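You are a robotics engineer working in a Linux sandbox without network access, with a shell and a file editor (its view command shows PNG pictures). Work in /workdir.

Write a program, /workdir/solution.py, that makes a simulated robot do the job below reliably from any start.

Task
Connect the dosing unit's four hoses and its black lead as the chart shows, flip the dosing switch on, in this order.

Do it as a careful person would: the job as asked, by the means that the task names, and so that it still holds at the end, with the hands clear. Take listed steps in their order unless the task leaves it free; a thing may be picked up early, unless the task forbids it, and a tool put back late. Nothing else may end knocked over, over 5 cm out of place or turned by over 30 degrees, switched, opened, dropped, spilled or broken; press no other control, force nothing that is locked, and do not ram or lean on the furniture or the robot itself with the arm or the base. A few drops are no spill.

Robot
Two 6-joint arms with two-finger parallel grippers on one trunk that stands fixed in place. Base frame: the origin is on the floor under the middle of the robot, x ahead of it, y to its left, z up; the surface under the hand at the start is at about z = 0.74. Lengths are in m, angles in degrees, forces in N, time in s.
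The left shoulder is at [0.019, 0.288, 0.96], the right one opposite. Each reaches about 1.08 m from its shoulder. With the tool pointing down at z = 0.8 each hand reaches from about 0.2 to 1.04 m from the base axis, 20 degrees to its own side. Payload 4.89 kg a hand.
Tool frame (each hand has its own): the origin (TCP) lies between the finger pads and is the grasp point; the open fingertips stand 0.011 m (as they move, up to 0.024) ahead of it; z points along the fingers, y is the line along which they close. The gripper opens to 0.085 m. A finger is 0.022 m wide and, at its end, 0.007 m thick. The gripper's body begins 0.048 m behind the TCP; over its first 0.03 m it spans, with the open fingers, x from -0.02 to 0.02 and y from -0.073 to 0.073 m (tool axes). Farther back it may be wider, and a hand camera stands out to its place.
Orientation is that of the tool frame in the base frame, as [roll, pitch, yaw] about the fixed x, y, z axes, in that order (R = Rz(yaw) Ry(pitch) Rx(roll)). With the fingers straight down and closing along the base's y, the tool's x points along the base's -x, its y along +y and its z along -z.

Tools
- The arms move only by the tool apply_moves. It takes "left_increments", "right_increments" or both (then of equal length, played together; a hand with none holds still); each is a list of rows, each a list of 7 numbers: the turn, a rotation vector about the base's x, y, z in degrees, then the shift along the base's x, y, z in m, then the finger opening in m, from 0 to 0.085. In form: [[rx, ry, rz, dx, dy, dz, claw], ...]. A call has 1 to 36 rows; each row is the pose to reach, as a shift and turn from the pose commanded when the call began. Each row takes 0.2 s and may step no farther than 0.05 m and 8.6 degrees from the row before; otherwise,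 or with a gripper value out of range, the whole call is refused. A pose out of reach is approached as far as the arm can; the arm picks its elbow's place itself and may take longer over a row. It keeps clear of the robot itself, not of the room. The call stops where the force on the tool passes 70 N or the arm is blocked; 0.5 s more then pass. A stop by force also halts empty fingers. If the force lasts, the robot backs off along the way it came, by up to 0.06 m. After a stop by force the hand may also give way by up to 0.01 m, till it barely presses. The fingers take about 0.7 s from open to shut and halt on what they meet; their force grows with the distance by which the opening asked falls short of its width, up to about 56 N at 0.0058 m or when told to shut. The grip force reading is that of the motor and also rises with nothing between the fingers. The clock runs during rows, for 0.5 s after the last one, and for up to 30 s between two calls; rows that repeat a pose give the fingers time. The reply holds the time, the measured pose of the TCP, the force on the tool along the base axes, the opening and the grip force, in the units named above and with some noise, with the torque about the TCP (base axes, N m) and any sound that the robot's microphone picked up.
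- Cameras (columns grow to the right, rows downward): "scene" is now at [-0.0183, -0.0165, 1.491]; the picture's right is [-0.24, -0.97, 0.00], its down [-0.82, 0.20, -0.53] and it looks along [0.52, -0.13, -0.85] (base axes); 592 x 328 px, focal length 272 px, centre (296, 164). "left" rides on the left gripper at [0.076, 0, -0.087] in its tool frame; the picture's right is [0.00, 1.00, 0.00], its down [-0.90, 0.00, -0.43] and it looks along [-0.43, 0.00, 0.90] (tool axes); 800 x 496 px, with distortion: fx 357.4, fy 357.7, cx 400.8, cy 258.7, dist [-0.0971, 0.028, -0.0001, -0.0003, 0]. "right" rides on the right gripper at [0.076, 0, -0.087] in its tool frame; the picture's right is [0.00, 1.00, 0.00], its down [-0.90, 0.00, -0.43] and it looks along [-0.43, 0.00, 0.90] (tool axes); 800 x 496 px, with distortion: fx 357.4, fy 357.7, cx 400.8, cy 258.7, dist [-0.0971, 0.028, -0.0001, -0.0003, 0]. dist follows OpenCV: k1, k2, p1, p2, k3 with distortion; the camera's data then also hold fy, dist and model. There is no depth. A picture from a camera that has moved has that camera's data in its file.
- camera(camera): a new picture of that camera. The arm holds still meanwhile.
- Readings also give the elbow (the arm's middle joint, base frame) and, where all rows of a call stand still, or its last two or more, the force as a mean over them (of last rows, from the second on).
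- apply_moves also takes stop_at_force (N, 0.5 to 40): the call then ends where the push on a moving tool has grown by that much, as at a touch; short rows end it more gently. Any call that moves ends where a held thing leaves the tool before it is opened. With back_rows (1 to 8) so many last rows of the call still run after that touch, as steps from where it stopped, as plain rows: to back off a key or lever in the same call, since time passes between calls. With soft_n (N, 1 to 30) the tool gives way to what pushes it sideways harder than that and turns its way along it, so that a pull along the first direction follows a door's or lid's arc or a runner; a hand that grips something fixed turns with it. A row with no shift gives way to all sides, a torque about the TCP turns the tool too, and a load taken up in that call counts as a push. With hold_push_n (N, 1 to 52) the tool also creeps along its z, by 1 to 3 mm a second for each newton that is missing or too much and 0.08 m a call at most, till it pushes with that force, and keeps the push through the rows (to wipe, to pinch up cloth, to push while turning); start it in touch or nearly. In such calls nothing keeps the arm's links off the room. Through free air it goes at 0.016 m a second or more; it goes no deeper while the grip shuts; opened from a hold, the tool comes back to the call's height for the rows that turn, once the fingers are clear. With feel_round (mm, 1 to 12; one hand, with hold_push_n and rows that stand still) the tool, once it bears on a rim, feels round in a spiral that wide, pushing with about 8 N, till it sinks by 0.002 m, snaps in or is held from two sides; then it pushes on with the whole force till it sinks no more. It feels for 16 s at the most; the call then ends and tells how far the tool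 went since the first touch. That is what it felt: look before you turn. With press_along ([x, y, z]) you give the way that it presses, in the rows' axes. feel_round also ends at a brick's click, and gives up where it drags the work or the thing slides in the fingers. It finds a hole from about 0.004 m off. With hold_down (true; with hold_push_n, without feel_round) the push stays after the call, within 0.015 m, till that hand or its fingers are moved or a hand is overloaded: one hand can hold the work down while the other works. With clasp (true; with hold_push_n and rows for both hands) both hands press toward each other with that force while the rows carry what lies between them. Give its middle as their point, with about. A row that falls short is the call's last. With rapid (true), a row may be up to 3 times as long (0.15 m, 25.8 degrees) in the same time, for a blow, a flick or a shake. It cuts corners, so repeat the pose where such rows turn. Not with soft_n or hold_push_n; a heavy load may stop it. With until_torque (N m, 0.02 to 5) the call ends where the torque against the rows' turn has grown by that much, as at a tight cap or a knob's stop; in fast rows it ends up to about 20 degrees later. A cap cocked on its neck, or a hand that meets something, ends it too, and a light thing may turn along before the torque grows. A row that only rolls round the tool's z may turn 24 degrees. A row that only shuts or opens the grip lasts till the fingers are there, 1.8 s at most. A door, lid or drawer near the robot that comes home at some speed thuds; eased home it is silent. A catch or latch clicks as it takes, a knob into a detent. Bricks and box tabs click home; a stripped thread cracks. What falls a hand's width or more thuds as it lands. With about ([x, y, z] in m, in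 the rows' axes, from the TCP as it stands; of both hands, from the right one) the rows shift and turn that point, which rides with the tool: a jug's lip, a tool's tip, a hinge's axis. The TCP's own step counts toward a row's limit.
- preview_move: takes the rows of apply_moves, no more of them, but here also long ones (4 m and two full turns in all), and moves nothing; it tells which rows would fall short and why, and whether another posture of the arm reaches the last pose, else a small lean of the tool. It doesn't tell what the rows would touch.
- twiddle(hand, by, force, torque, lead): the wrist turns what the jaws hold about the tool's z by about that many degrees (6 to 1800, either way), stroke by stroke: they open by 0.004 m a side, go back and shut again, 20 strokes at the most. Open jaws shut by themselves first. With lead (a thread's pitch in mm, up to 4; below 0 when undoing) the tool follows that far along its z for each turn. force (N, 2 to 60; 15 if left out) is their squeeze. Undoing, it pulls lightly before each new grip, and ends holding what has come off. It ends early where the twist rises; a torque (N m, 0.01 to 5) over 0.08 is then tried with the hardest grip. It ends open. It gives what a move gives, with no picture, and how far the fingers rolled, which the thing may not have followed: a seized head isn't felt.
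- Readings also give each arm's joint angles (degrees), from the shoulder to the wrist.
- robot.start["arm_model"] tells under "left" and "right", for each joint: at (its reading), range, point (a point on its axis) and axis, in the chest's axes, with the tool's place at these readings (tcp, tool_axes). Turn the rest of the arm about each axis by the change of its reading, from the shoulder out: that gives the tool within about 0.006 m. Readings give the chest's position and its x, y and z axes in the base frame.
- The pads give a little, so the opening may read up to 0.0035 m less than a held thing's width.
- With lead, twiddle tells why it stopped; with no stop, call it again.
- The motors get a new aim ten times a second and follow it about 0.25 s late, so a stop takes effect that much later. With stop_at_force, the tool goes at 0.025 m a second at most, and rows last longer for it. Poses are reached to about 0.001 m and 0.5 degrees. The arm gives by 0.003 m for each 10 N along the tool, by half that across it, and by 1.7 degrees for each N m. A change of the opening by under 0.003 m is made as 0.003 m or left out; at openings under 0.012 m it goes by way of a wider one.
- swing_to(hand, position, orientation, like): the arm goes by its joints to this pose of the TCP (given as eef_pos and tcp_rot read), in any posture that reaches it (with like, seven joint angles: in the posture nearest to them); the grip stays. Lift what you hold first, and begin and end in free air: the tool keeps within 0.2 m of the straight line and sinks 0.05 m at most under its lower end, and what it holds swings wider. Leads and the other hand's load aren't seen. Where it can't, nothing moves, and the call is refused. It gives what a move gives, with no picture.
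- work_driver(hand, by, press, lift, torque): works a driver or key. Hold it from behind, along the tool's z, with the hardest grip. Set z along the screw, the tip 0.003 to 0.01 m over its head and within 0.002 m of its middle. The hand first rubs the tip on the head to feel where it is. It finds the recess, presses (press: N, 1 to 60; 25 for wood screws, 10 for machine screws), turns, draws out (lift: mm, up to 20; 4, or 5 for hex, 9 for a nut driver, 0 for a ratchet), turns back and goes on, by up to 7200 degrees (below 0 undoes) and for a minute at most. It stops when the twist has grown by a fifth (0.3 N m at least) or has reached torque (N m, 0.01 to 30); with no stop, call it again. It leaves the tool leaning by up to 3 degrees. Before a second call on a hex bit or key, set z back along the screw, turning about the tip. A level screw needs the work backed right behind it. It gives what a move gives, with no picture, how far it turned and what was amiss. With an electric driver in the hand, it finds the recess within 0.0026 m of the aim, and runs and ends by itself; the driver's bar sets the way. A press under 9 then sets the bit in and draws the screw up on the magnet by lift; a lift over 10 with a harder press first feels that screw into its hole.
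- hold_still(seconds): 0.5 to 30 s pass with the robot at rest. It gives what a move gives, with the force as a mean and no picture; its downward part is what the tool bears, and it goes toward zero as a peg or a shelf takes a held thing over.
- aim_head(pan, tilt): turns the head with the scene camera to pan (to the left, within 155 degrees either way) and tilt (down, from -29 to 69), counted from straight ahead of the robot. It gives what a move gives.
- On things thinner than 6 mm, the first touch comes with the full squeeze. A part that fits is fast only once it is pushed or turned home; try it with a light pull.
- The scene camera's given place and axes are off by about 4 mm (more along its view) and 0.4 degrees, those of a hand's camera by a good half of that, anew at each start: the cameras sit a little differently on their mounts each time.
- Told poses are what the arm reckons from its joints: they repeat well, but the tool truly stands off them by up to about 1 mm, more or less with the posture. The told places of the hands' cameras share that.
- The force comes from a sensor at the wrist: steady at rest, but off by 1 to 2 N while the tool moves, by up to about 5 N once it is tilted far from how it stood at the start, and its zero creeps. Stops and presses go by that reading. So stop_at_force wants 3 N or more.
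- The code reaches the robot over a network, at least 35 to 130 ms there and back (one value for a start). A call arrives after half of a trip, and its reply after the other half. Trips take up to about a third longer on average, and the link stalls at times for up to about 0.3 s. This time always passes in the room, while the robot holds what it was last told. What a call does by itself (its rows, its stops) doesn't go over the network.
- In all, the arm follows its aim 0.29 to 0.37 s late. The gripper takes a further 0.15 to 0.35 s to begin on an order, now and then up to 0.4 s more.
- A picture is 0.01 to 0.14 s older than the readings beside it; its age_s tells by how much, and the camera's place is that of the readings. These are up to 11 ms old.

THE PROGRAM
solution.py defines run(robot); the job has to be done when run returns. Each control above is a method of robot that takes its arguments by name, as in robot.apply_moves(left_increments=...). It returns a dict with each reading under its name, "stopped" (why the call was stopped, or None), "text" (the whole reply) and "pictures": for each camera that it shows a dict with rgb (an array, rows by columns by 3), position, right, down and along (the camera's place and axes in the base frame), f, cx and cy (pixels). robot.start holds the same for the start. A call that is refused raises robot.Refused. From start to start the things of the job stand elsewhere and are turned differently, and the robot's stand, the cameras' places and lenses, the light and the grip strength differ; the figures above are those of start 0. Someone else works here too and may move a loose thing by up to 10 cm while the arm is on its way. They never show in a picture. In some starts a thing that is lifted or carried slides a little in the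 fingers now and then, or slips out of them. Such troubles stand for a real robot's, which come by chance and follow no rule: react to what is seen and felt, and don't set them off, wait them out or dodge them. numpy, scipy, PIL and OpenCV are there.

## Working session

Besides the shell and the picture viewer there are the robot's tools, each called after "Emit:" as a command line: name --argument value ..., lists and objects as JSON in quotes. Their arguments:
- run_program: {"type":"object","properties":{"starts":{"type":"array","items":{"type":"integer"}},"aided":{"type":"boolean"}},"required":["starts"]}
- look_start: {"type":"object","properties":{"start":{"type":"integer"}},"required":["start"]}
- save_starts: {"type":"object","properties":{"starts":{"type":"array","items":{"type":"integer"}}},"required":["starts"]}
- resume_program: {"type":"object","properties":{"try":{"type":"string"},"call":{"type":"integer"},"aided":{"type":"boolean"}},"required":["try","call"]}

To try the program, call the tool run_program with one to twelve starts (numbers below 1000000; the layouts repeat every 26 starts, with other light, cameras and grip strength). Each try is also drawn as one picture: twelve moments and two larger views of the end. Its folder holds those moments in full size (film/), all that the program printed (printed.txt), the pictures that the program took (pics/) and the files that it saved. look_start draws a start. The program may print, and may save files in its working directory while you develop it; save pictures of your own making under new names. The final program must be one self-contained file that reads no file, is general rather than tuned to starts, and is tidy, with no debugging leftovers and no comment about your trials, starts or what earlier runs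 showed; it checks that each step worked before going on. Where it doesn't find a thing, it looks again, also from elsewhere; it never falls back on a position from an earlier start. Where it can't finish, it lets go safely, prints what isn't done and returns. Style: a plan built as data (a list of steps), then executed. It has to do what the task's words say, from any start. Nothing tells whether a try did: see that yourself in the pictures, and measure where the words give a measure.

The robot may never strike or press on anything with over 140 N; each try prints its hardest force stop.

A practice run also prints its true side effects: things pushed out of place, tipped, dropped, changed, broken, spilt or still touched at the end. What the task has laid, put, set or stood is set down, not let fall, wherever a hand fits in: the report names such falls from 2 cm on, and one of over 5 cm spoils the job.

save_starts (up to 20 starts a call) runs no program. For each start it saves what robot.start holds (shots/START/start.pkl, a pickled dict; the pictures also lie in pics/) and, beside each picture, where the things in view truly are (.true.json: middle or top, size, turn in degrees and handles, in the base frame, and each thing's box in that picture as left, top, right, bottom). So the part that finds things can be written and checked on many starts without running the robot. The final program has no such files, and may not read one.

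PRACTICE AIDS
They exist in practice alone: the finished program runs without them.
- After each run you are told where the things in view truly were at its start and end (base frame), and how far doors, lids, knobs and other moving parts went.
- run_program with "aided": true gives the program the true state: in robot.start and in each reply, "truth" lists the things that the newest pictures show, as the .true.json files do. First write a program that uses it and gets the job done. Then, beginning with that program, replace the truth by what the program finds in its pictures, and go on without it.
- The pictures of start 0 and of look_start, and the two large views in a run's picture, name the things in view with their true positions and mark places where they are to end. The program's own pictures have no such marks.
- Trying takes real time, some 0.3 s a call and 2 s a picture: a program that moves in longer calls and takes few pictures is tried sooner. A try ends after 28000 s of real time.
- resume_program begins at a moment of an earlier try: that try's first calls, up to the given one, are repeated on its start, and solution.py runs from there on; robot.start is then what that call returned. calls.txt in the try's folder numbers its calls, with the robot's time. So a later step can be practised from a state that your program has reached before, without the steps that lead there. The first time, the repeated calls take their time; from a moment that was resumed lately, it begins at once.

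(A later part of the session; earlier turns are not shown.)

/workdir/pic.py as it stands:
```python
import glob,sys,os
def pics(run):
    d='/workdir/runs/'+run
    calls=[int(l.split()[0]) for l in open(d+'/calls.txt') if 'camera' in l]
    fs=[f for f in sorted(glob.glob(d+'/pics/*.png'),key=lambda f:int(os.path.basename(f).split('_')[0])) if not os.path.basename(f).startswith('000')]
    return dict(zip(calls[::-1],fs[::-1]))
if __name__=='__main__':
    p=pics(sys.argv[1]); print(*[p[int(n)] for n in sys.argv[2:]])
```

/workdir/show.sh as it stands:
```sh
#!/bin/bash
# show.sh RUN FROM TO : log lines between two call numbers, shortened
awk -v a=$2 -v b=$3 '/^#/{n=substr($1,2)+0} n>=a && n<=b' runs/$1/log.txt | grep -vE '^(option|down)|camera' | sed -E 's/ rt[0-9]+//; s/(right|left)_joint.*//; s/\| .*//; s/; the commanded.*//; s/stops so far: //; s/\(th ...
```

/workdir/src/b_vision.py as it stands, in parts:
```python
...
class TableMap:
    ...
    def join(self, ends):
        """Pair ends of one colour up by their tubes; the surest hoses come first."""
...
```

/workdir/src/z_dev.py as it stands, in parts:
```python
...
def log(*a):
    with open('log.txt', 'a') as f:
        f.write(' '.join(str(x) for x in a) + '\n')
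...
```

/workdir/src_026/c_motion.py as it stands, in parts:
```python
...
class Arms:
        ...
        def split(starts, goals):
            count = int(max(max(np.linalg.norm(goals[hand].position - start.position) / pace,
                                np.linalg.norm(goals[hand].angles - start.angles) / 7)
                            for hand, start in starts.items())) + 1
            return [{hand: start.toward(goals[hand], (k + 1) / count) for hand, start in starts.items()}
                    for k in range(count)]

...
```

```bash
cd /workdir && ls runs/027_start54/film runs/027_start56/film | head -40; sed -n 1000,1135p runs/027_start56/log.txt | grep -vE '^(option|down)|camera' | sed -E 's/ rt[0-9]+//; s/(right|left)_joint.*//; s/\| .*//; s/, /,/g' | cut -c1-240
```

```text
runs/027_start54/film:
00_0s.png
01_42s.png
02_99s.png
03_138s.png
04_212s.png
05_267s.png
06_382s.png
07_480s.png
08_674s.png
09_840s.png
10_1108s.png
11_1191s.png

runs/027_start56/film:
00_0s.png
01_59s.png
02_113s.png
03_211s.png
04_306s.png
05_449s.png
06_623s.png
07_863s.png
08_1121s.png
09_1380s.png
10_1617s.png
11_1844s.png
#733 t1504.9 r [0.4686,-0.3149,0.8037] [-179.4,22.9,-179.7] F[-18.7,0.3,1.0] w0.0163
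#734 t1505.8 r [0.4716,-0.315,0.8037] [179.9,23.2,-179.9] F[-17.6,0.7,0.3] w0.0163
#735 t1506.8 r [0.4744,-0.315,0.8038] [179.9,23.1,-179.9] F[-17.8,0.7,0.4] w0.0163 heard: snap
push right black 20.4:18 22.8:19 25.9:18 28.7:18 ['heard: snap'] z 0.4
#736 t1507.7 r [0.4744,-0.3147,0.8038] [179.9,23.4,179.7] F[-5.6,0.0,-1.9] w0.0163
#737 t1508.6 r [0.4744,-0.3149,0.8038] [179.7,23.4,179.8] F[-0.2,2.7,-3.1] w0.0163
FAULT 0 left unit PROBE
#738 t1510.0 l [0.4369,-0.113,0.8039] [-179.9,22.9,-180.0] F[-2.2,-0.4,1.6] w0.03
#739 t1511.5 l [0.4369,-0.113,0.8039] [-179.9,22.9,-180.0] F[-1.9,-0.6,1.9] w0.0
#740 t1512.6 l [0.4411,-0.113,0.8029] [-179.9,22.9,-180.0] F[-2.3,-0.2,1.3] w0.0
#741 t1513.8 l [0.441,-0.113,0.803] [-179.9,22.9,-180.0] F[-2.8,0.3,1.5] w0.0
push left black -4.8:-0 [] z -0.5
#742 t1518.5 l [0.4007,-0.113,0.803] [-179.9,22.9,-180.0] F[-2.2,-0.4,0.5] w0.0 r [0.4344,-0.3155,0.8052] [179.9,23.9,179.7] F[1.2,-0.2,-0.3] w0.0163 heard: pop
#743 t1520.0 l [0.4007,-0.113,0.8031] [-179.9,22.9,-180.0] F[-2.2,-0.1,1.1] w0.03
#744 t1521.5 l [0.3775,-0.1127,0.8585] [-179.9,22.9,-180.0] F[-2.5,-0.7,0.7] w0.03
#745 t1526.5 l [0.4,0.4997,1.0293] [179.8,0.1,179.7] F[-0.9,-0.2,0.5] w0.03
#746 t1530.8 r [0.2888,-0.2383,0.8271] [-179.8,23.1,85.3] F[0.3,-0.7,-0.7] w0.0163
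#747 t1534.2 r [0.2887,-0.2386,0.7694] [-179.8,23.1,85.4] F[-0.1,0.4,0.2] w0.0163 stopped in row 13 (right hand): the force on the tool changed by as much as was asked; the commanded pose now 
#748 t1535.5 r [0.2887,-0.2386,0.7694] [-179.9,23.1,85.4] F[-0.3,0.2,-0.1] w0.03
TROUBLE the left hand has lost its end of the hose 0.4 
#749 t1540.4 l [0.5096,0.9293,1.0503] [-180.0,-12.0,-179.9] F[0.1,0.3,0.2] w0.03 r [0.4005,-0.4996,1.0298] [-179.8,0.2,-180.0] F[-0.1,0.1,-0.5] w0.03
#751 t1544.5 l [0.4436,0.4161,1.0297] [-180.0,-12.0,180.0] F[-0.2,0.5,0.6] w0.03 r [0.3998,-0.5004,1.0301] [179.9,-0.2,180.0] F[0.1,0.6,-0.1] w0.03
#753 t1548.4 l [0.4296,-0.0335,1.0295] [179.9,-11.9,180.0] F[0.2,1.1,0.5] w0.03 r [0.3999,-0.5003,1.0301] [179.9,-0.2,179.9] F[0.0,0.7,-0.1] w0.03
map 32 [('black',[([0.29,-0.254],-33),([0.444,-0.076],7)])]
#755 t1555.1 l [0.4028,-0.0811,0.8253] [-179.9,-0.3,-172.9] F[-0.9,-0.2,1.0] w0.03
pinch black behind 0.041 tilt 0 cost 0.24 [ 0.4024 -0.0815  0.743 ]
tube [ 0.4019 -0.0775  0.743 ] 0.9029739135897062
#757 t1556.6 l [0.4015,-0.0771,0.7869] [-179.9,0.1,-178.7] F[-0.2,0.0,1.5] w0.0127
#758 t1558.5 l [0.4022,-0.0777,0.7639] [180.0,0.1,-179.2] F[-0.6,-0.2,1.0] w0.0127
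#759 t1559.8 l [0.4022,-0.0777,0.7639] [-179.9,0.1,-179.2] F[-0.8,0.2,1.0] w0.0025
#760 t1566.9 l [0.4077,0.2669,0.8046] [-172.7,-12.7,-98.7] F[2.6,-21.6,-1.2] w0.0015 heard: thud stops so far: 1,the hardest at 102 N stopped in row 28 (left hand): the force on the tool passed its limit at 102 N (the readings are from afte
#761 t1568.7 l [0.4087,0.2633,0.7916] [-169.5,-17.4,-101.1] F[0.0,-5.4,0.0] w0.0015 stops so far: 1,the hardest at 102 N stopped in row 6 (left hand): the force on the tool changed by as much as was asked; the commanded pose now li
#762 t1570.2 l [0.4088,0.2635,0.7921] [-169.2,-17.3,-101.3] F[0.2,-6.0,0.5] w0.03 stops so far: 1,the hardest at 102 N
TROUBLE the left hand did not get where it was sent 24.1,101.8,90.0,-35.8] 
#763 t1574.7 l [0.4295,-0.1108,1.0281] [179.8,-11.5,-179.9] F[0.0,-0.3,0.0] w0.0296 r [0.4002,-0.5,1.0301] [179.9,-0.2,180.0] F[-0.2,0.4,-0.6] w0.03 stops so far: 1,the hardest at 102 N
#765 t1578.5 l [0.443,0.3369,1.0292] [-179.7,-12.0,180.0] F[0.1,-0.5,0.1] w0.0296 r [0.4002,-0.4997,1.0303] [-179.9,0.2,180.0] F[0.1,0.9,0.1] w0.03 stops so far: 1,the hardest at 102 N
#767 t1583.4 l [0.5107,0.8488,1.0503] [179.6,-12.0,-179.9] F[-0.1,0.0,0.3] w0.0296 r [0.3992,-0.5,1.03] [-179.9,0.2,180.0] F[0.1,0.5,-0.8] w0.03 stops so far: 1,the hardest at 102 N
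map 33 [('black',[([0.312,-0.078],-82)])]
#769 t1590.3 l [0.5798,0.8765,1.0698] [-179.7,-11.8,-180.0] F[0.3,0.1,0.0] w0.0296 r [0.4007,-0.4997,1.03] [-179.8,-0.3,179.9] F[0.2,0.0,-0.1] w0.03 stops so far: 1,the hardest at 102 N
#771 t1595.2 l [0.5134,0.3622,1.05] [-179.9,-12.0,179.8] F[0.5,0.1,0.4] w0.0296 r [0.3996,-0.4999,1.0299] [179.7,0.2,179.9] F[0.1,0.4,-0.8] w0.03 stops so far: 1,the hardest at 102 N
#773 t1599.2 l [0.4998,-0.0869,1.0507] [179.9,-12.1,-179.8] F[0.2,1.6,-0.6] w0.0296 r [0.4001,-0.5009,1.0302] [179.7,0.2,179.9] F[0.2,0.1,-0.5] w0.03 stops so far: 1,the hardest at 102 N
map 34 [('black',[([0.38,0.689],-98),([0.602,0.808],174)])]
#775 t1612.0 l [0.3801,0.6896,0.8239] [-179.8,0.2,-98.2] F[-0.4,0.3,0.6] w0.03 stops so far: 1,the hardest at 102 N
pinch black behind 0.000 tilt 0 cost 0.00 [0.3802 0.6894 0.7485]
find_end black [0.3768 0.6934 0.7485] [-0.0034  0.004   0.    ] -120 0.12
TROUBLE an end of a black hose is no longer where it lay  102.3,90.0,-35.8] 
#777 t1617.4 l [0.5096,0.9172,1.0496] [179.9,-12.3,179.7] F[0.2,-0.3,-0.2] w0.03 r [0.3998,-0.4999,1.0297] [-179.9,-0.3,-180.0] F[0.0,-0.3,-0.2] w0.03 stops so far: 1,the hardest at 102 N
#779 t1622.4 l [0.4438,0.4041,1.0308] [180.0,-12.0,180.0] F[0.5,0.4,0.7] w0.0296 r [0.3999,-0.4998,1.0297] [179.7,0.1,180.0] F[0.3,-0.3,-0.4] w0.03 stops so far: 1,the hardest at 102 N
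#781 t1627.1 l [0.4299,-0.0466,1.0303] [-179.8,-11.9,-179.9] F[0.5,0.4,0.2] w0.0296 r [0.4003,-0.5004,1.0306] [-179.7,0.1,-180.0] F[0.3,0.0,-0.8] w0.03 stops so far: 1,the hardest at 102 N
map 35 [('black',[([0.321,0.58],106)])]
#783 t1633.5 l [0.4987,-0.1323,1.0492] [-179.8,-11.9,-180.0] F[0.0,0.3,-0.2] w0.0296 r [0.4002,-0.5,1.0303] [179.8,-0.4,179.9] F[0.5,-0.2,-1.0] w0.03 stops so far: 1,the hardest at 102 N
#785 t1638.2 l [0.5141,0.3163,1.0499] [179.8,-12.1,-179.9] F[0.4,-0.2,-0.2] w0.0296 r [0.3996,-0.4997,1.0295] [-179.8,0.1,-179.5] F[0.7,0.3,-0.6] w0.03 stops so far: 1,the hardest at 102 N
#787 t1643.2 l [0.5801,0.83,1.0708] [179.8,-12.2,180.0] F[-0.2,-0.5,0.3] w0.03 r [0.3996,-0.4999,1.03] [-179.9,0.2,179.9] F[0.3,0.3,-0.5] w0.03 stops so far: 1,the hardest at 102 N
map 36 [('black',[([0.321,0.58],106)])]
#789 t1651.6 l [0.4798,0.9171,1.0896] [-180.0,-12.0,-179.8] F[0.7,0.1,0.7] w0.0296 r [0.4,-0.4998,1.0299] [179.6,0.1,180.0] F[0.5,0.3,-0.3] w0.03 stops so far: 1,the hardest at 102 N
#791 t1656.6 l [0.4137,0.4047,1.0705] [-179.6,-11.8,-180.0] F[0.5,0.3,0.3] w0.0296 r [0.4004,-0.5003,1.0302] [-179.8,0.1,-180.0] F[0.1,0.2,-0.6] w0.03 stops so far: 1,the hardest at 102 N
#793 t1661.3 l [0.3994,-0.0457,1.0695] [-179.9,-12.0,179.9] F[0.2,0.0,0.7] w0.0296 r [0.4006,-0.5002,1.0302] [-180.0,-0.3,-180.0] F[0.5,0.2,-0.6] w0.03 stops so far: 1,the hardest at 102 N
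map 37 [('black',[([0.321,0.58],106)])]
#795 t1677.4 l [0.3213,0.5806,0.8242] [-179.9,0.0,-74.2] F[-1.0,-0.1,0.6] w0.0296 stops so far: 1,the hardest at 102 N
pinch black behind 0.000 tilt 0 cost 0.00 [0.3206 0.5804 0.7485]
find_end black [0.3086 0.5774 0.7485] [-0.012 -0.003  0.   ] 124 0.00
TROUBLE an end of a black hose is no longer where it lay 7,90.1,-35.6] 
#797 t1683.6 l [0.5092,0.8747,1.0507] [179.4,-12.5,179.8] F[0.7,0.5,0.1] w0.0296 r [0.4,-0.4998,1.0297] [-180.0,0.2,-180.0] F[0.0,-0.7,-0.6] w0.03 stops so far: 1,the hardest at 102 N
#799 t1688.6 l [0.4437,0.3628,1.0299] [179.8,-12.2,-179.6] F[0.5,0.5,0.1] w0.0296 r [0.3994,-0.4997,1.0298] [180.0,-0.3,180.0] F[0.1,0.0,-0.6] w0.03 stops so far: 1,the hardest at 102 N
#801 t1693.3 l [0.4292,-0.0881,1.0292] [-179.7,-11.7,179.9] F[0.0,0.3,-0.1] w0.0296 r [0.3999,-0.5005,1.0297] [-179.9,0.1,180.0] F[0.5,-0.1,0.1] w0.03 stops so far: 1,the hardest at 102 N
map 38 []
#803 t1700.0 l [0.4994,-0.1128,1.05] [179.9,-11.9,-179.9] F[0.4,-0.2,-0.2] w0.0296 r [0.4006,-0.5004,1.03] [-179.9,0.1,180.0] F[0.1,-0.2,-0.2] w0.03 stops so far: 1,the hardest at 102 N
#805 t1704.8 l [0.5136,0.3365,1.0508] [180.0,-12.2,179.9] F[0.4,0.0,-0.1] w0.0296 r [0.4001,-0.5001,1.0299] [179.6,0.1,179.9] F[0.4,-0.2,-0.8] w0.03 stops so far: 1,the hardest at 102 N
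#807 t1709.8 l [0.5803,0.8498,1.0694] [179.6,-12.1,-180.0] F[0.0,-0.1,0.7] w0.0296 r [0.3999,-0.4994,1.0304] [179.9,-0.2,179.9] F[0.6,-0.3,-0.9] w0.03 stops so far: 1,the hardest at 102 N
map 39 []
#809 t1720.2 l [0.48,0.9295,1.0904] [179.9,-12.1,180.0] F[0.2,-0.1,0.2] w0.0296 r [0.3999,-0.5002,1.0303] [-179.6,-0.2,180.0] F[0.6,0.1,-0.2] w0.03 stops so far: 1,the hardest at 102 N
#811 t1725.1 l [0.4135,0.4159,1.07] [-179.7,-11.7,-179.9] F[0.3,0.7,0.4] w0.0296 r [0.4,-0.4997,1.0298] [179.9,0.3,-180.0] F[0.7,-0.3,0.2] w0.03 stops so far: 1,the hardest at 102 N
#813 t1729.9 l [0.4001,-0.0338,1.0697] [-179.6,-11.8,179.9] F[0.4,0.4,0.3] w0.0296 r [0.4005,-0.5001,1.0303] [-180.0,-0.2,-180.0] F[-0.2,-0.2,-0.2] w0.03 stops so far: 1,the hardest at 102 N
map 40 [('black',[([0.235,-0.196],-90),([0.504,-0.087],-45)])]
#815 t1744.1 l [0.4361,-0.0922,0.8249] [179.6,0.0,-160.7] F[-1.2,-0.1,1.0] w0.03 stops so far: 1,the hardest at 102 N
pinch black behind 0.089 tilt 0 cost 0.22 [ 0.4367 -0.0925  0.743 ]
tube [ 0.4381 -0.0963  0.743 ] 0.8957286247430061
#817 t1746.1 l [0.438,-0.0968,0.7875] [179.8,-0.1,-135.8] F[-1.6,1.2,3.5] w0.0104 stops so far: 1,the hardest at 102 N
#818 t1746.9 l [0.438,-0.0968,0.7833] [179.9,0.1,-135.4] F[-1.8,-0.8,0.5] w0.0137 stops so far: 1,the hardest at 102 N stopped in row 1 (left hand): the held thing left the tool; the commanded pose is now the measured one
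TROUBLE something is in the way of the left fingers e tool's z of: [260.0,-80.0] 
#819 t1750.4 l [0.4291,-0.1256,1.0309] [-176.3,-16.5,178.4] F[-0.1,0.1,-0.3] w0.0131 r [0.4003,-0.5001,1.0301] [-180.0,-0.2,-180.0] F[0.2,-0.1,-0.6] w0.03 stops so far: 1,the hardest at 102 N
#821 t1754.3 l [0.4437,0.3257,1.0285] [-179.9,-12.4,-179.8] F[3.0,1.9,0.6] w0.0131 r [0.3999,-0.4997,1.0301] [179.9,0.2,-180.0] F[0.1,-0.3,-0.6] w0.03 stops so far: 1,the hardest at 102 N
#823 t1758.2 l [0.5128,0.8362,1.0518] [179.3,-9.9,-176.9] F[1.0,1.0,0.6] w0.0207 r [0.3998,-0.4995,1.0301] [179.9,0.2,-180.0] F[0.5,0.0,-0.4] w0.03 heard: thud stops so far: 2,the hardest at 102 N stopped in row 16 (left hand): the force on
TROUBLE the right hand did not get where it was sent 0,0.0002,0.0],[-0.0002,1.0,-0.0002],[0.0,0.0002,1.0]] 
#824 t1760.8 l [0.5093,0.8909,1.051] [179.7,-11.5,-179.8] F[0.9,0.2,0.8] w0.0203 r [0.3997,-0.5002,1.0303] [179.9,0.2,-180.0] F[0.2,-0.3,-0.5] w0.03 stops so far: 2,the hardest at 102 N
#826 t1764.9 l [0.4434,0.381,1.0295] [-179.8,-11.8,-179.9] F[0.7,1.0,0.2] w0.0203 r [0.3998,-0.5003,1.0291] [180.0,-0.3,180.0] F[0.3,0.0,-0.5] w0.03 stops so far: 2,the hardest at 102 N
#828 t1768.7 l [0.4296,-0.0701,1.0305] [-179.6,-12.6,179.8] F[0.6,0.8,0.7] w0.0203 r [0.4004,-0.4999,1.0306] [-180.0,0.2,180.0] F[0.2,0.1,-0.6] w0.03 stops so far: 2,the hardest at 102 N
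map 41 [('black',[([0.51,0.364],-24),([0.455,0.73],77)])]
#830 t1780.4 l [0.454,0.7296,0.8241] [180.0,-0.4,-103.3] F[-1.3,1.0,1.0] w0.0289 stops so far: 2,the hardest at 102 N
pinch black behind 0.000 tilt 0 cost 0.00 [0.4546 0.7301 0.7485]
find_end black [0.4456 0.7451 0.7485] [-0.009  0.015  0.   ] 53 0.00
TROUBLE an end of a black hose is no longer where it lay 102.1,89.9,-35.8] 
#832 t1784.8 l [0.5101,0.9028,1.0505] [179.9,-11.8,180.0] F[-0.1,0.1,0.0] w0.0289 r [0.4004,-0.4998,1.0306] [-180.0,0.2,180.0] F[0.3,-0.4,0.2] w0.03 stops so far: 2,the hardest at 102 N
```

```bash
cd /workdir && python3 - <<'E'
import cv2, subprocess
def pic(run,n): return subprocess.check_output(['python3','pic.py',run,str(n)]).decode().strip()
ims=[cv2.imread(pic('027_start56',n)) for n in (754,756,764,766)]
import numpy as np
cv2.imwrite('v/a.png', np.vstack([np.hstack(ims[:2]),np.hstack(ims[2:])]))
E
```

```text
(no output)
```

View /workdir/v/a.png

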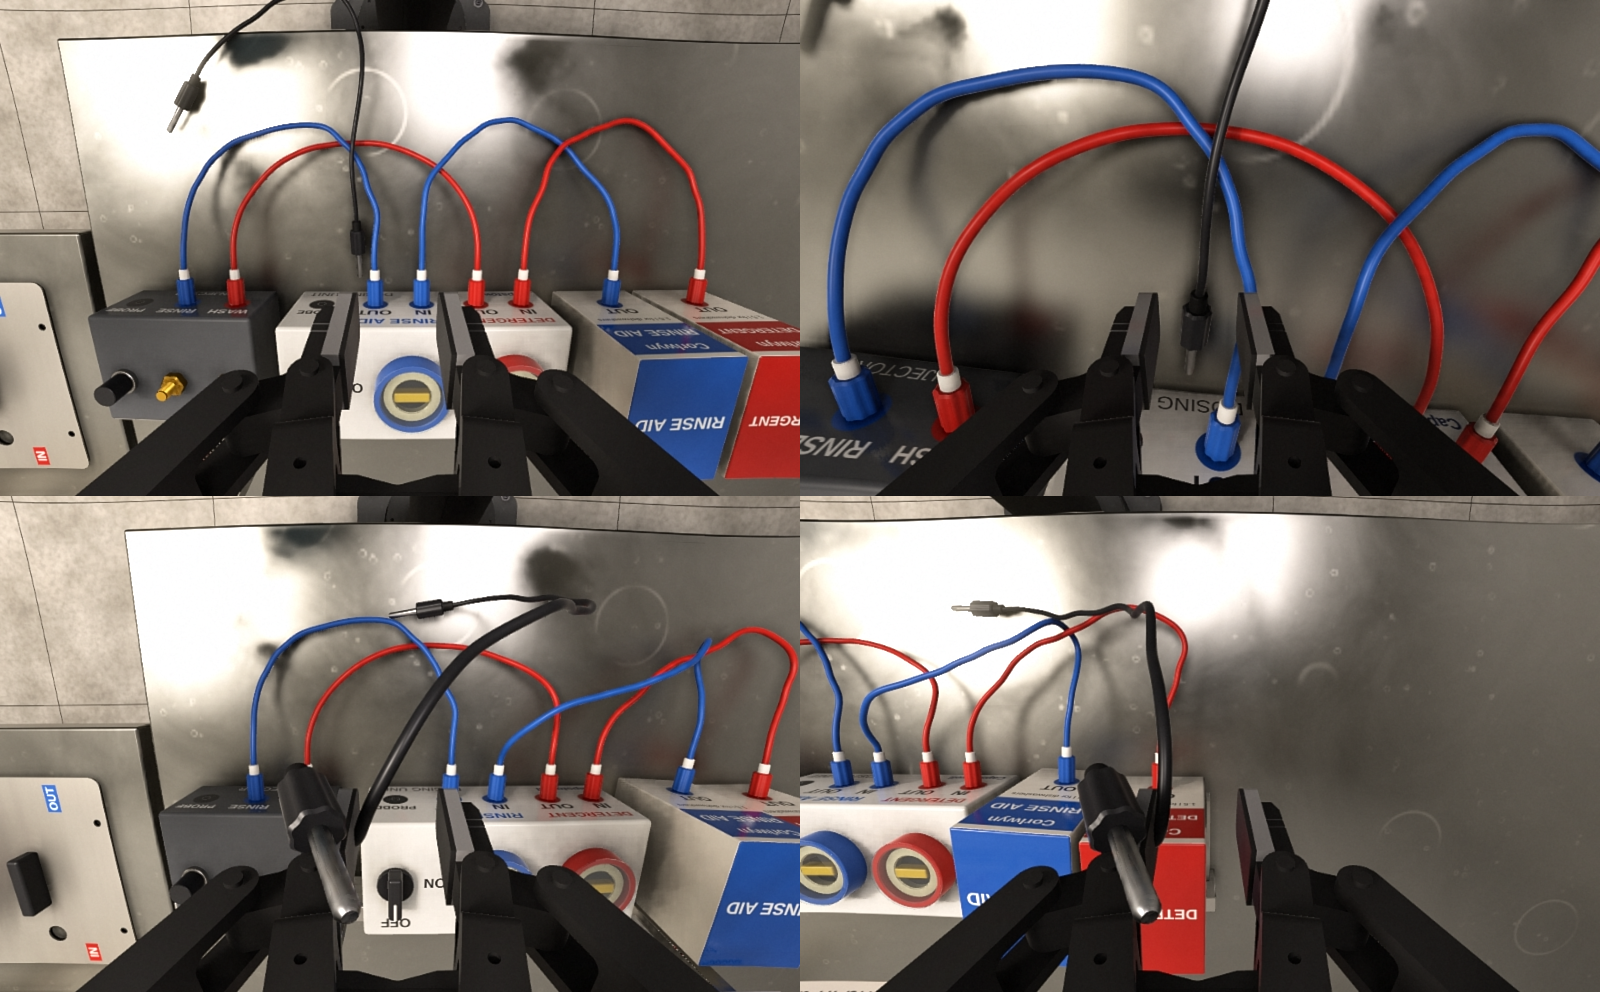

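```bash
cd /workdir && for r in 027_start56 027_start61 027_start63; do echo == $r; grep -E '^(pinch|down|TROUBLE|map|rake)' runs/$r/log.txt | cut -c1-110 | awk '/^pinch/{p=$0} /^down/{d=$0} /^TROUBLE something/{print p " || " d}' ; done; python3 - <<'E'
import re,glob,numpy as np
for f in sorted(glob.glob('runs/02[67]_start*/log.txt')):
    L=open(f).read().split('\n'); out=[]; cur=[]
    for l in L:
        m=re.match(r'#\d+ t\S+ rt\S+ [lr] \[[^]]*\] \[[^]]*\] F\[([^]]*)\] w(\S+)$',l.split(' heard')[0].split(' stop')[0])
        if m: cur.append([float(v) for v in m.group(1).split(',')])
        elif l.startswith('push'):
            if cur:
                c=np.array(cur); out.append('%.0f/%.0f'%(abs(c[:,1]).max(),c[np.argmax(abs(c[:,2])),2]))
            cur=[]
        elif l.startswith(('held','CONNECTED')): cur=[]
    print(f[5:16],' '.join(out[:40]))
E
```

```text
== 027_start56
pinch black behind 0.041 tilt 0 cost 0.10 [0.2546 0.1466 0.743 ] || down left [ 0.0012 -0.0004  0.0033]
pinch blue behind 0.000 tilt 0 cost 0.45 [0.412  0.109  0.7485] || down left [ 0.0001 -0.0002  0.0047]
pinch blue behind 0.041 tilt 0 cost 0.33 [0.4129 0.0663 0.743 ] || down left [ 0.0012 -0.0005  0.005 ]
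pinch blue behind 0.066 tilt 0 cost 0.31 [0.4132 0.0429 0.743 ] || down left [0.0008 0.0005 0.0036]
pinch black behind 0.089 tilt 0 cost 0.22 [ 0.4367 -0.0925  0.743 ] || down left [-0.0001 -0.0005  0.0188]
== 027_start61
pinch red behind 0.000 tilt 0 cost 0.60 [0.4089 0.3013 0.7485] || down left [-0.0002  0.0004  0.0033]
pinch red behind 0.000 tilt 0 cost 0.95 [0.4098 0.3012 0.7485] || down left [ 0.0006 -0.0003  0.0035]
pinch red behind 0.126 tilt 0 cost 0.92 [0.4313 0.1789 0.743 ] || down left [ 0.001  -0.0003  0.0069]
pinch red behind 0.041 tilt 0 cost 0.95 [0.416  0.2629 0.743 ] || down left [0.0004 0.0004 0.0041]
pinch red behind 0.162 tilt 0 cost 0.94 [0.4417 0.1432 0.743 ] || down left [ 0.0001 -0.0001  0.0057]
pinch red behind 0.137 tilt 0 cost 0.97 [0.4346 0.1663 0.743 ] || down left [ 0.0005 -0.0001  0.0059]
== 027_start63
pinch blue behind 0.173 tilt 0 cost 0.43 [0.4148 0.0052 0.743 ] || down left [ 0.0007 -0.      0.0038]
pinch blue behind 0.162 tilt 0 cost 0.47 [0.4179 0.0174 0.743 ] || down left [ 0.0004 -0.0006  0.0043]
026_start38 1/2 1/3 1/3 2/4 2/2 2/-4 3/3 4/-2 1/-1 3/-4 1/3 3/2 1/3 2/-3 1/3 3/-2 3/4 3/2 2/2
026_start39 2/-2 4/-4 2/3 2/-3 3/-1 4/-4 5/3 2/-3 2/-1 3/-4 5/-3 6/2 4/-3 8/-7 2/1 2/1 2/1 2/2
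026_start40 3/2 2/-4 1/1 3/3 2/2 2/-3 1/2 5/3 3/3 3/-3 1/3 2/4 3/3 2/-4 2/4 4/-5 1/-2 2/-3 3/2
026_start43 3/2 4/-4 3/2 2/2 2/2 4/-3 4/3 2/4 2/2 3/-3 2/2 2/3 3/2 3/-2 3/-2 3/2 5/4 4/3 2/3
026_start44 2/3 2/-3 0/1 2/4 1/3 3/-2 3/-3 2/3 4/-3 1/1 2/-6 2/3 5/-2 1/-2 2/-5 2/5 2/-3 1/-2 2/-4
026_start49 2/2 2/-3 2/2 3/-4 4/2 2/-4 2/-2 3/2 4/-3 5/3 2/2 3/2 3/-4 1/3 3/-5 3/2 4/3 1/2 2/2
026_start52 3/-2 4/-4 3/2 3/-2 3/-3 1/2 4/4 1/-2 2/-3 0/-0 2/-4 3/-3 3/-3 2/2 3/-5 3/2 2/-3 4/3
026_start53 3/4 3/-3 3/2 3/4 2/2 3/-5 4/2 6/-4 3/1 2/-2 3/3 3/-3 3/2 3/-2 3/2 5/-5 3/3 4/-2 3/2
026_start57 1/3 2/2 2/2 2/2 2/2 1/1 4/-3 2/2 2/2 3/3 3/3 3/3 4/-4 1/2 4/5 3/2 2/-2 2/1
026_start59 2/3 4/-4 3/2 2/2 3/-4 3/3 4/-2 1/2 5/-4 2/2 4/-3
026_start60 1/2 3/-4 1/2 1/-4 1/3 1/3 1/3 4/5 3/2 3/3 1/4 3/-3 3/2 4/3 2/2 2/3 2/4 2/4
026_start63 2/2 2/-3 0/1 3/-2 3/-1 3/-3 2/-3 1/-2 2/-4 0/2 2/-1 4/-2 3/4 3/-3 2/-1 2/-2
027_start39 3/-2 2/2 2/-7 2/2 2/3 3/-7 3/4 2/-1 0/2 4/-4 3/3 1/-1 2/-2 2/2 2/-2 2/-3 4/2 4/1 6/3 1/3 3/2 1/2 2/-2 0/1 4/-5 4/3 2/1 3/3 4/-3 3/2
027_start54 2/3 1/3 2/4 0/2 3/4 1/3 3/3 3/3 3/-4 2/3 2/4 6/30 6/20 3/-6 0/3
027_start55 3/3 0/2 4/3 3/2 3/-4 2/2 3/3 3/4 3/3 5/4 5/48
027_start56 4/4 2/1 2/-2 3/2 2/4 3/3 1/3 2/2 1/5 2/3 0/1 1/0 3/2 2/2 2/-2 2/5 3/-6 2/-3 1/4 3/2 3/2 0/2 2/-3 0/2 1/3 1/1 3/-3
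027_start58 2/2 2/3 3/4 1/-2 1/1 2/4 1/3 2/3 6/7 3/-3 2/2 3/3 3/5 2/-2 3/3 2/1 2/2 1/1 3/4 3/4 3/-2 1/-0 2/2 3/4 2/2 2/-1
027_start61 1/1 3/2 1/3 2/-5 3/2 2/2 2/3 3/4 1/1 2/-2 2/2 1/1 2/-2 2/2 1/3 3/-3 3/3 5/3 4/1 2/-2 1/1 1/0 3/3 1/2 2/-2 3/2
027_start62 2/2 2/4 3/-4 1/-1 1/0 1/3 2/5 2/-4 2/0 3/2 1/2 3/2 1/2 3/-2 2/-1 2/3 0/1 2/-2 2/2 1/2 3/-2 3/2 2/2 4/-3 2/-1
027_start63 1/1 2/2 2/2 1/2 4/-4 1/1 2/2 1/2 1/-4 1/-2 1/-0 3/-6 2/-1 2/-2 1/2 1/-1 2/-1 2/-1 3/-4 2/2 1/-2 2/-3 3/-4 1/-2
```

```bash
cd /workdir && sed -n 470,540p runs/027_start54/log.txt | grep -vE '^(option|down)|camera' | sed -E 's/ rt[0-9]+//; s/(right|left)_joint.*//; s/\| .*//; s/, /,/g' | cut -c1-330 | tail -52; sed -n 440,470p runs/027_start54/log.txt | grep -E '^(held|socket|push|regrip)'
```

```text
#371 t766.9 r [0.4541,-0.2605,0.8055] [177.7,23.1,179.2] F[-58.4,2.9,22.7] w0.006
#372 t767.7 r [0.4541,-0.2617,0.8053] [174.0,22.8,177.7] F[-56.2,1.1,24.4] w0.0065
#373 t768.5 r [0.4542,-0.2643,0.8051] [167.1,22.4,174.9] F[-59.7,1.9,25.2] w0.0065
#374 t769.4 r [0.4541,-0.2668,0.8047] [159.7,22.1,171.9] F[-57.4,-1.8,27.5] w0.006
#375 t770.2 r [0.4544,-0.2694,0.8034] [152.1,20.6,169.6] F[-62.2,-2.0,24.4] w0.0065
#376 t771.1 r [0.4544,-0.2683,0.8037] [155.4,21.2,170.5] F[-55.7,-2.9,25.8] w0.0065
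#377 t771.9 r [0.4545,-0.2662,0.805] [162.6,22.1,173.4] F[-56.7,-1.5,26.7] w0.006
#378 t772.7 r [0.4546,-0.2638,0.8057] [170.3,22.7,176.5] F[-57.9,1.4,27.9] w0.0052
#379 t773.6 r [0.4547,-0.2606,0.8059] [177.5,23.2,179.1] F[-57.2,3.1,29.6] w0.006
push right blue -15.8:-1 -15.6:7 -15.1:13 -14.1:19 -13.6:28 -13.1:33 -11.5:38(7) -10.7:44(14) -10.3:50(21) -9.7:58(28) -9.2:52(21) -9.2:55(14) -8.7:54(7) -8.4:56 -8.5:54(7) -8.3:58(14) -8.3:55(21) -8.1:60(28) -8.1:54(21) -8.0:55(14) -7.9:56(7) -7.8:55 [] z 2.5
#380 t774.4 r [0.4512,-0.2598,0.8041] [179.5,24.7,179.9] F[-24.8,5.5,20.1] w0.006
#381 t775.2 r [0.4491,-0.2598,0.8033] [-180.0,23.9,179.8] F[-12.5,5.4,13.5] w0.006
#382 t776.1 r [0.4484,-0.2599,0.8036] [-179.7,23.3,-179.9] F[-6.4,2.3,8.9] w0.0057
#383 t776.9 r [0.448,-0.26,0.8035] [-179.7,23.3,-179.9] F[-4.5,3.1,8.0] w0.0057
#384 t779.2 r [0.4472,-0.2602,0.8042] [-179.7,23.3,-179.9] F[-1.8,0.4,0.1] w0.0299
#385 t780.2 r [0.4471,-0.261,0.7978] [179.8,22.8,179.9] F[-1.8,0.8,0.4] w0.0299
#386 t781.7 r [0.4471,-0.2609,0.7979] [179.8,22.7,179.9] F[-1.6,1.3,1.0] w0.0096
regrip 0.0096
#387 t782.5 r [0.4472,-0.2608,0.7983] [179.8,22.4,179.9] F[-9.9,-0.1,0.6] w0.0096
#388 t783.4 r [0.4472,-0.2608,0.7981] [-179.9,22.5,-179.9] F[-16.0,1.8,0.2] w0.0096
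#389 t784.2 r [0.4476,-0.2607,0.7984] [-179.7,22.2,-179.9] F[-23.9,1.1,0.6] w0.0096
#390 t785.0 r [0.4476,-0.2607,0.7983] [-179.8,22.4,-179.9] F[-31.2,-0.3,-1.5] w0.0096
#391 t785.9 r [0.4508,-0.2606,0.7981] [179.9,22.7,179.8] F[-31.7,0.0,-0.7] w0.0096 heard: snap
push right blue -15.5:-0 -15.5:8 -15.5:14 -15.2:22 -15.1:29 -11.8:30 ['heard: snap'] z -5.4
#392 t786.7 r [0.4507,-0.2606,0.7996] [179.6,24.0,179.8] F[-7.2,2.8,-4.6] w0.0096
#393 t787.6 r [0.4508,-0.2604,0.8] [-180.0,23.6,179.9] F[-5.3,0.4,-4.2] w0.0096
#394 t788.4 r [0.4507,-0.2606,0.8003] [-179.9,23.3,179.9] F[-3.4,1.4,-5.7] w0.0096
#395 t789.4 l [0.4575,-0.0594,0.8041] [-180.0,23.3,-179.7] F[0.4,-0.7,-0.4] w0.0169
#396 t790.5 l [0.4575,-0.0594,0.8042] [-180.0,23.3,-179.7] F[0.3,-0.8,-0.4] w0.0169
#397 t791.3 l [0.4604,-0.0591,0.8039] [-180.0,22.8,179.8] F[-0.1,0.1,0.5] w0.0169
#398 t792.2 l [0.4631,-0.0588,0.8037] [-180.0,22.8,179.9] F[0.6,0.2,0.8] w0.0169
#399 t793.0 l [0.4643,-0.0593,0.8035] [180.0,23.0,-179.7] F[-4.6,0.0,0.0] w0.0169
#400 t793.8 l [0.4657,-0.0586,0.8037] [179.9,22.5,179.7] F[-10.9,1.7,1.8] w0.0169
#401 t794.7 l [0.4685,-0.0597,0.8034] [176.8,23.0,178.6] F[-8.4,1.0,-1.4] w0.0169
#402 t795.5 l [0.4696,-0.0606,0.8034] [176.1,22.7,178.8] F[-16.5,-0.2,1.8] w0.0169
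#403 t796.4 l [0.47,-0.0613,0.8034] [172.0,22.5,176.7] F[-20.2,2.6,1.0] w0.0169
#404 t797.2 l [0.4699,-0.0605,0.8032] [174.8,23.1,177.8] F[-16.8,-0.1,-0.2] w0.0169
#405 t798.0 l [0.4702,-0.0598,0.8035] [178.6,23.0,179.7] F[-19.1,-0.5,-0.2] w0.0169
push left blue -4.9:-0 -2.2:0 0.5:-0 1.8:5 3.0:11 6.0:9(-4) 7.0:17(-4) 7.4:20(-8) 7.4:17(-4) 7.7:19 [] z 0.1
#406 t798.9 l [0.4709,-0.0574,0.8036] [-174.7,22.5,-178.0] F[-25.9,0.1,1.8] w0.0169
#407 t799.7 l [0.4718,-0.0551,0.8029] [-167.4,22.1,-175.2] F[-30.7,-0.1,1.8] w0.0169
#408 t800.5 l [0.4736,-0.0527,0.8024] [-159.7,21.4,-172.4] F[-29.7,0.5,3.3] w0.0169
#409 t801.4 l [0.4759,-0.0507,0.8018] [-152.1,20.6,-169.4] F[-28.4,-0.1,0.9] w0.0169 heard: snap
push left blue 7.7:19 8.2:26(7) 9.1:31(14) 11.0:30(21) 13.4:29(28) ['heard: snap'] z 0.3
#410 t802.2 l [0.4756,-0.0505,0.8017] [-150.8,20.8,-168.3] F[-4.0,-0.7,-3.0] w0.0169
#411 t803.1 l [0.4757,-0.0496,0.8013] [-149.8,20.8,-168.7] F[-3.6,-1.2,-1.7] w0.0169
#412 t803.9 l [0.4757,-0.0498,0.8016] [-149.9,20.6,-168.4] F[0.8,-2.1,-3.6] w0.0169
#413 t806.0 l [0.4757,-0.0498,0.8016] [-149.9,20.6,-168.4] F[0.8,0.8,-0.1] w0.0304 r [0.4506,-0.2606,0.8008] [-179.9,23.4,180.0] F[-2.5,0.9,0.6] w0.0296
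#414 t807.6 l [0.4522,-0.0237,0.8511] [-149.9,20.6,-168.4] F[0.3,0.9,0.0] w0.0304 r [0.4268,-0.2601,0.8565] [180.0,23.8,180.0] F[-2.0,1.0,-0.2] w0.0296
CONNECTED injector RINSE
#415 t810.6 l [0.4305,-0.0347,1.0303] [179.8,-11.9,-179.7] F[0.1,0.6,0.3] w0.0304 r [0.4,-0.5004,1.0305] [179.9,0.0,-179.9] F[-0.1,0.7,0.3] w0.0296
#417 t814.4 l [0.4441,0.4155,1.0297] [-179.7,-11.9,179.8] F[-0.4,-0.2,0.7] w0.0304 r [0.4001,-0.5002,1.0304] [179.9,0.0,-179.9] F[-0.4,0.4,0.3] w0.0296
socket right injector RINSE [-0.0018  0.      0.    ] 0.6648661494255066
held right -1.2
socket left rinse aid OUT [0.0005 0.0007 0.    ] 0.7516653537750244
held left -0.6666666666666666
push right blue -7.7:-0 -5.1:0 -2.0:-0 0.1:3 0.5:10 2.1:14 5.5:12(-4) 5.8:18(-8) 5.9:18(-4) 6.3:19 [] z -1.6
push right blue 6.3:19 6.4:27 7.2:34(7) 7.9:33(14) 8.3:35(21) 8.5:35(28) 9.4:33(21) 10.4:29(14) 11.3:33(7) 12.1:34 [] z -1.1
```

```bash
cd /workdir && ./show.sh 027_start54 345 372 200 | grep -vE '^#35[0-3]'; echo; grep -hE '^regrip' runs/02[67]_start*/log.txt | sort | uniq -c; grep -hE -A60 '^regrip' runs/02[67]_start*/log.txt | grep -E '^push' | grep -E ' -1[0-9]\.[0-9]:-?[01] ' | sed -E 's/^push (\w+) (\w+) (\S+) .* (\S+) (\[.*)/\1 \2 \3 \4 \5/' | head -70
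```

```text
#345 t742.8 r [0.469,-0.2601,0.8019] [-179.5,22.8,-179.6] F[-29.5,1.3,4.2] w0.0169
#346 t743.6 r [0.4701,-0.2613,0.8019] [174.4,21.9,177.8] F[-36.5,2.4,2.0] w0.0169
#347 t744.4 r [0.4704,-0.2634,0.8015] [167.5,22.5,175.1] F[-35.3,2.2,1.2] w0.0169
#348 t745.4 r [0.4708,-0.2654,0.8014] [159.4,21.6,171.9] F[-37.4,0.6,3.6] w0.0169
#349 t746.3 r [0.471,-0.2674,0.8003] [152.4,20.5,169.3] F[-37.1,-0.7,-0.9] w0.0169
push right blue 6.3:19 6.4:27 7.2:34(7) 7.9:33(14) 8.3:35(21) 8.5:35(28) 9.4:33(21) 10.4:29(14) 11.3:33(7) 12.1:34 [] z -1.1
#354 t750.6 r [0.4743,-0.2602,0.8021] [179.5,24.0,-180.0] F[-9.2,1.8,-3.8] w0.0169
#355 t751.4 r [0.4744,-0.2601,0.8023] [-180.0,23.7,-179.8] F[-5.0,-0.3,-4.5] w0.0169
#356 t753.1 r [0.4744,-0.2601,0.8024] [-180.0,23.7,-179.8] F[-1.8,0.2,0.4] w0.0299
#357 t754.5 r [0.4465,-0.26,0.8032] [-179.9,23.7,-179.8] F[-2.1,0.3,0.9] w0.0299
#358 t756.0 r [0.4467,-0.26,0.8034] [-179.9,23.2,-179.7] F[-1.6,0.0,0.7] w0.0052
regrip 0.0052
#359 t756.8 r [0.447,-0.2602,0.8036] [-179.9,22.9,179.9] F[-9.1,1.8,2.6] w0.0057
#360 t757.6 r [0.4475,-0.2602,0.8036] [-180.0,22.9,179.9] F[-15.2,0.8,5.9] w0.0057
#361 t758.5 r [0.4486,-0.2602,0.8037] [-180.0,22.4,179.9] F[-21.4,0.0,5.3] w0.006
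#362 t759.3 r [0.4491,-0.2603,0.8037] [179.8,22.6,-180.0] F[-29.7,1.5,8.5] w0.006
#363 t760.2 r [0.4496,-0.2602,0.8039] [-179.9,22.6,-179.8] F[-35.2,1.2,9.7] w0.006
#364 t761.0 r [0.4511,-0.2618,0.8044] [174.5,22.7,177.7] F[-39.9,-1.1,11.8] w0.006
#365 t761.8 r [0.452,-0.2645,0.8042] [167.4,22.1,175.1] F[-46.4,-2.3,14.6] w0.006
#366 t762.7 r [0.4524,-0.2668,0.8036] [159.9,21.2,172.0] F[-52.5,-2.5,17.9] w0.006
#367 t763.5 r [0.4529,-0.2695,0.8029] [152.2,20.3,169.5] F[-60.6,-5.8,17.4] w0.0065
#368 t764.4 r [0.4533,-0.2685,0.8034] [155.6,21.2,170.9] F[-54.5,-4.3,18.3] w0.0065
#369 t765.2 r [0.4533,-0.266,0.8045] [162.5,22.1,173.6] F[-57.4,-1.5,19.2] w0.0057
#370 t766.0 r [0.4539,-0.2631,0.805] [170.1,22.5,176.3] F[-56.0,1.5,21.2] w0.0065
#371 t766.9 r [0.4541,-0.2605,0.8055] [177.7,23.1,179.2] F[-58.4,2.9,22.7] w0.006
#372 t767.7 r [0.4541,-0.2617,0.8053] [174.0,22.8,177.7] F[-56.2,1.1,24.4] w0.0065

      3 regrip 0.0
      1 regrip 0.0052
      1 regrip 0.0088
      1 regrip 0.0096
      1 regrip 0.0097
push left blue -16.3:0 [] z 5.5
push left blue -16.5:-0 [] z 4.5
push left blue -15.9:0 [] z 5.5
right blue -15.8:-1 -7.8:55 [] z 2.5
right blue -15.5:-0 -11.8:30 ['heard: snap'] z -5.4
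right blue -15.3:-0 -10.5:35(14) ['heard: snap'] z -4.1
```

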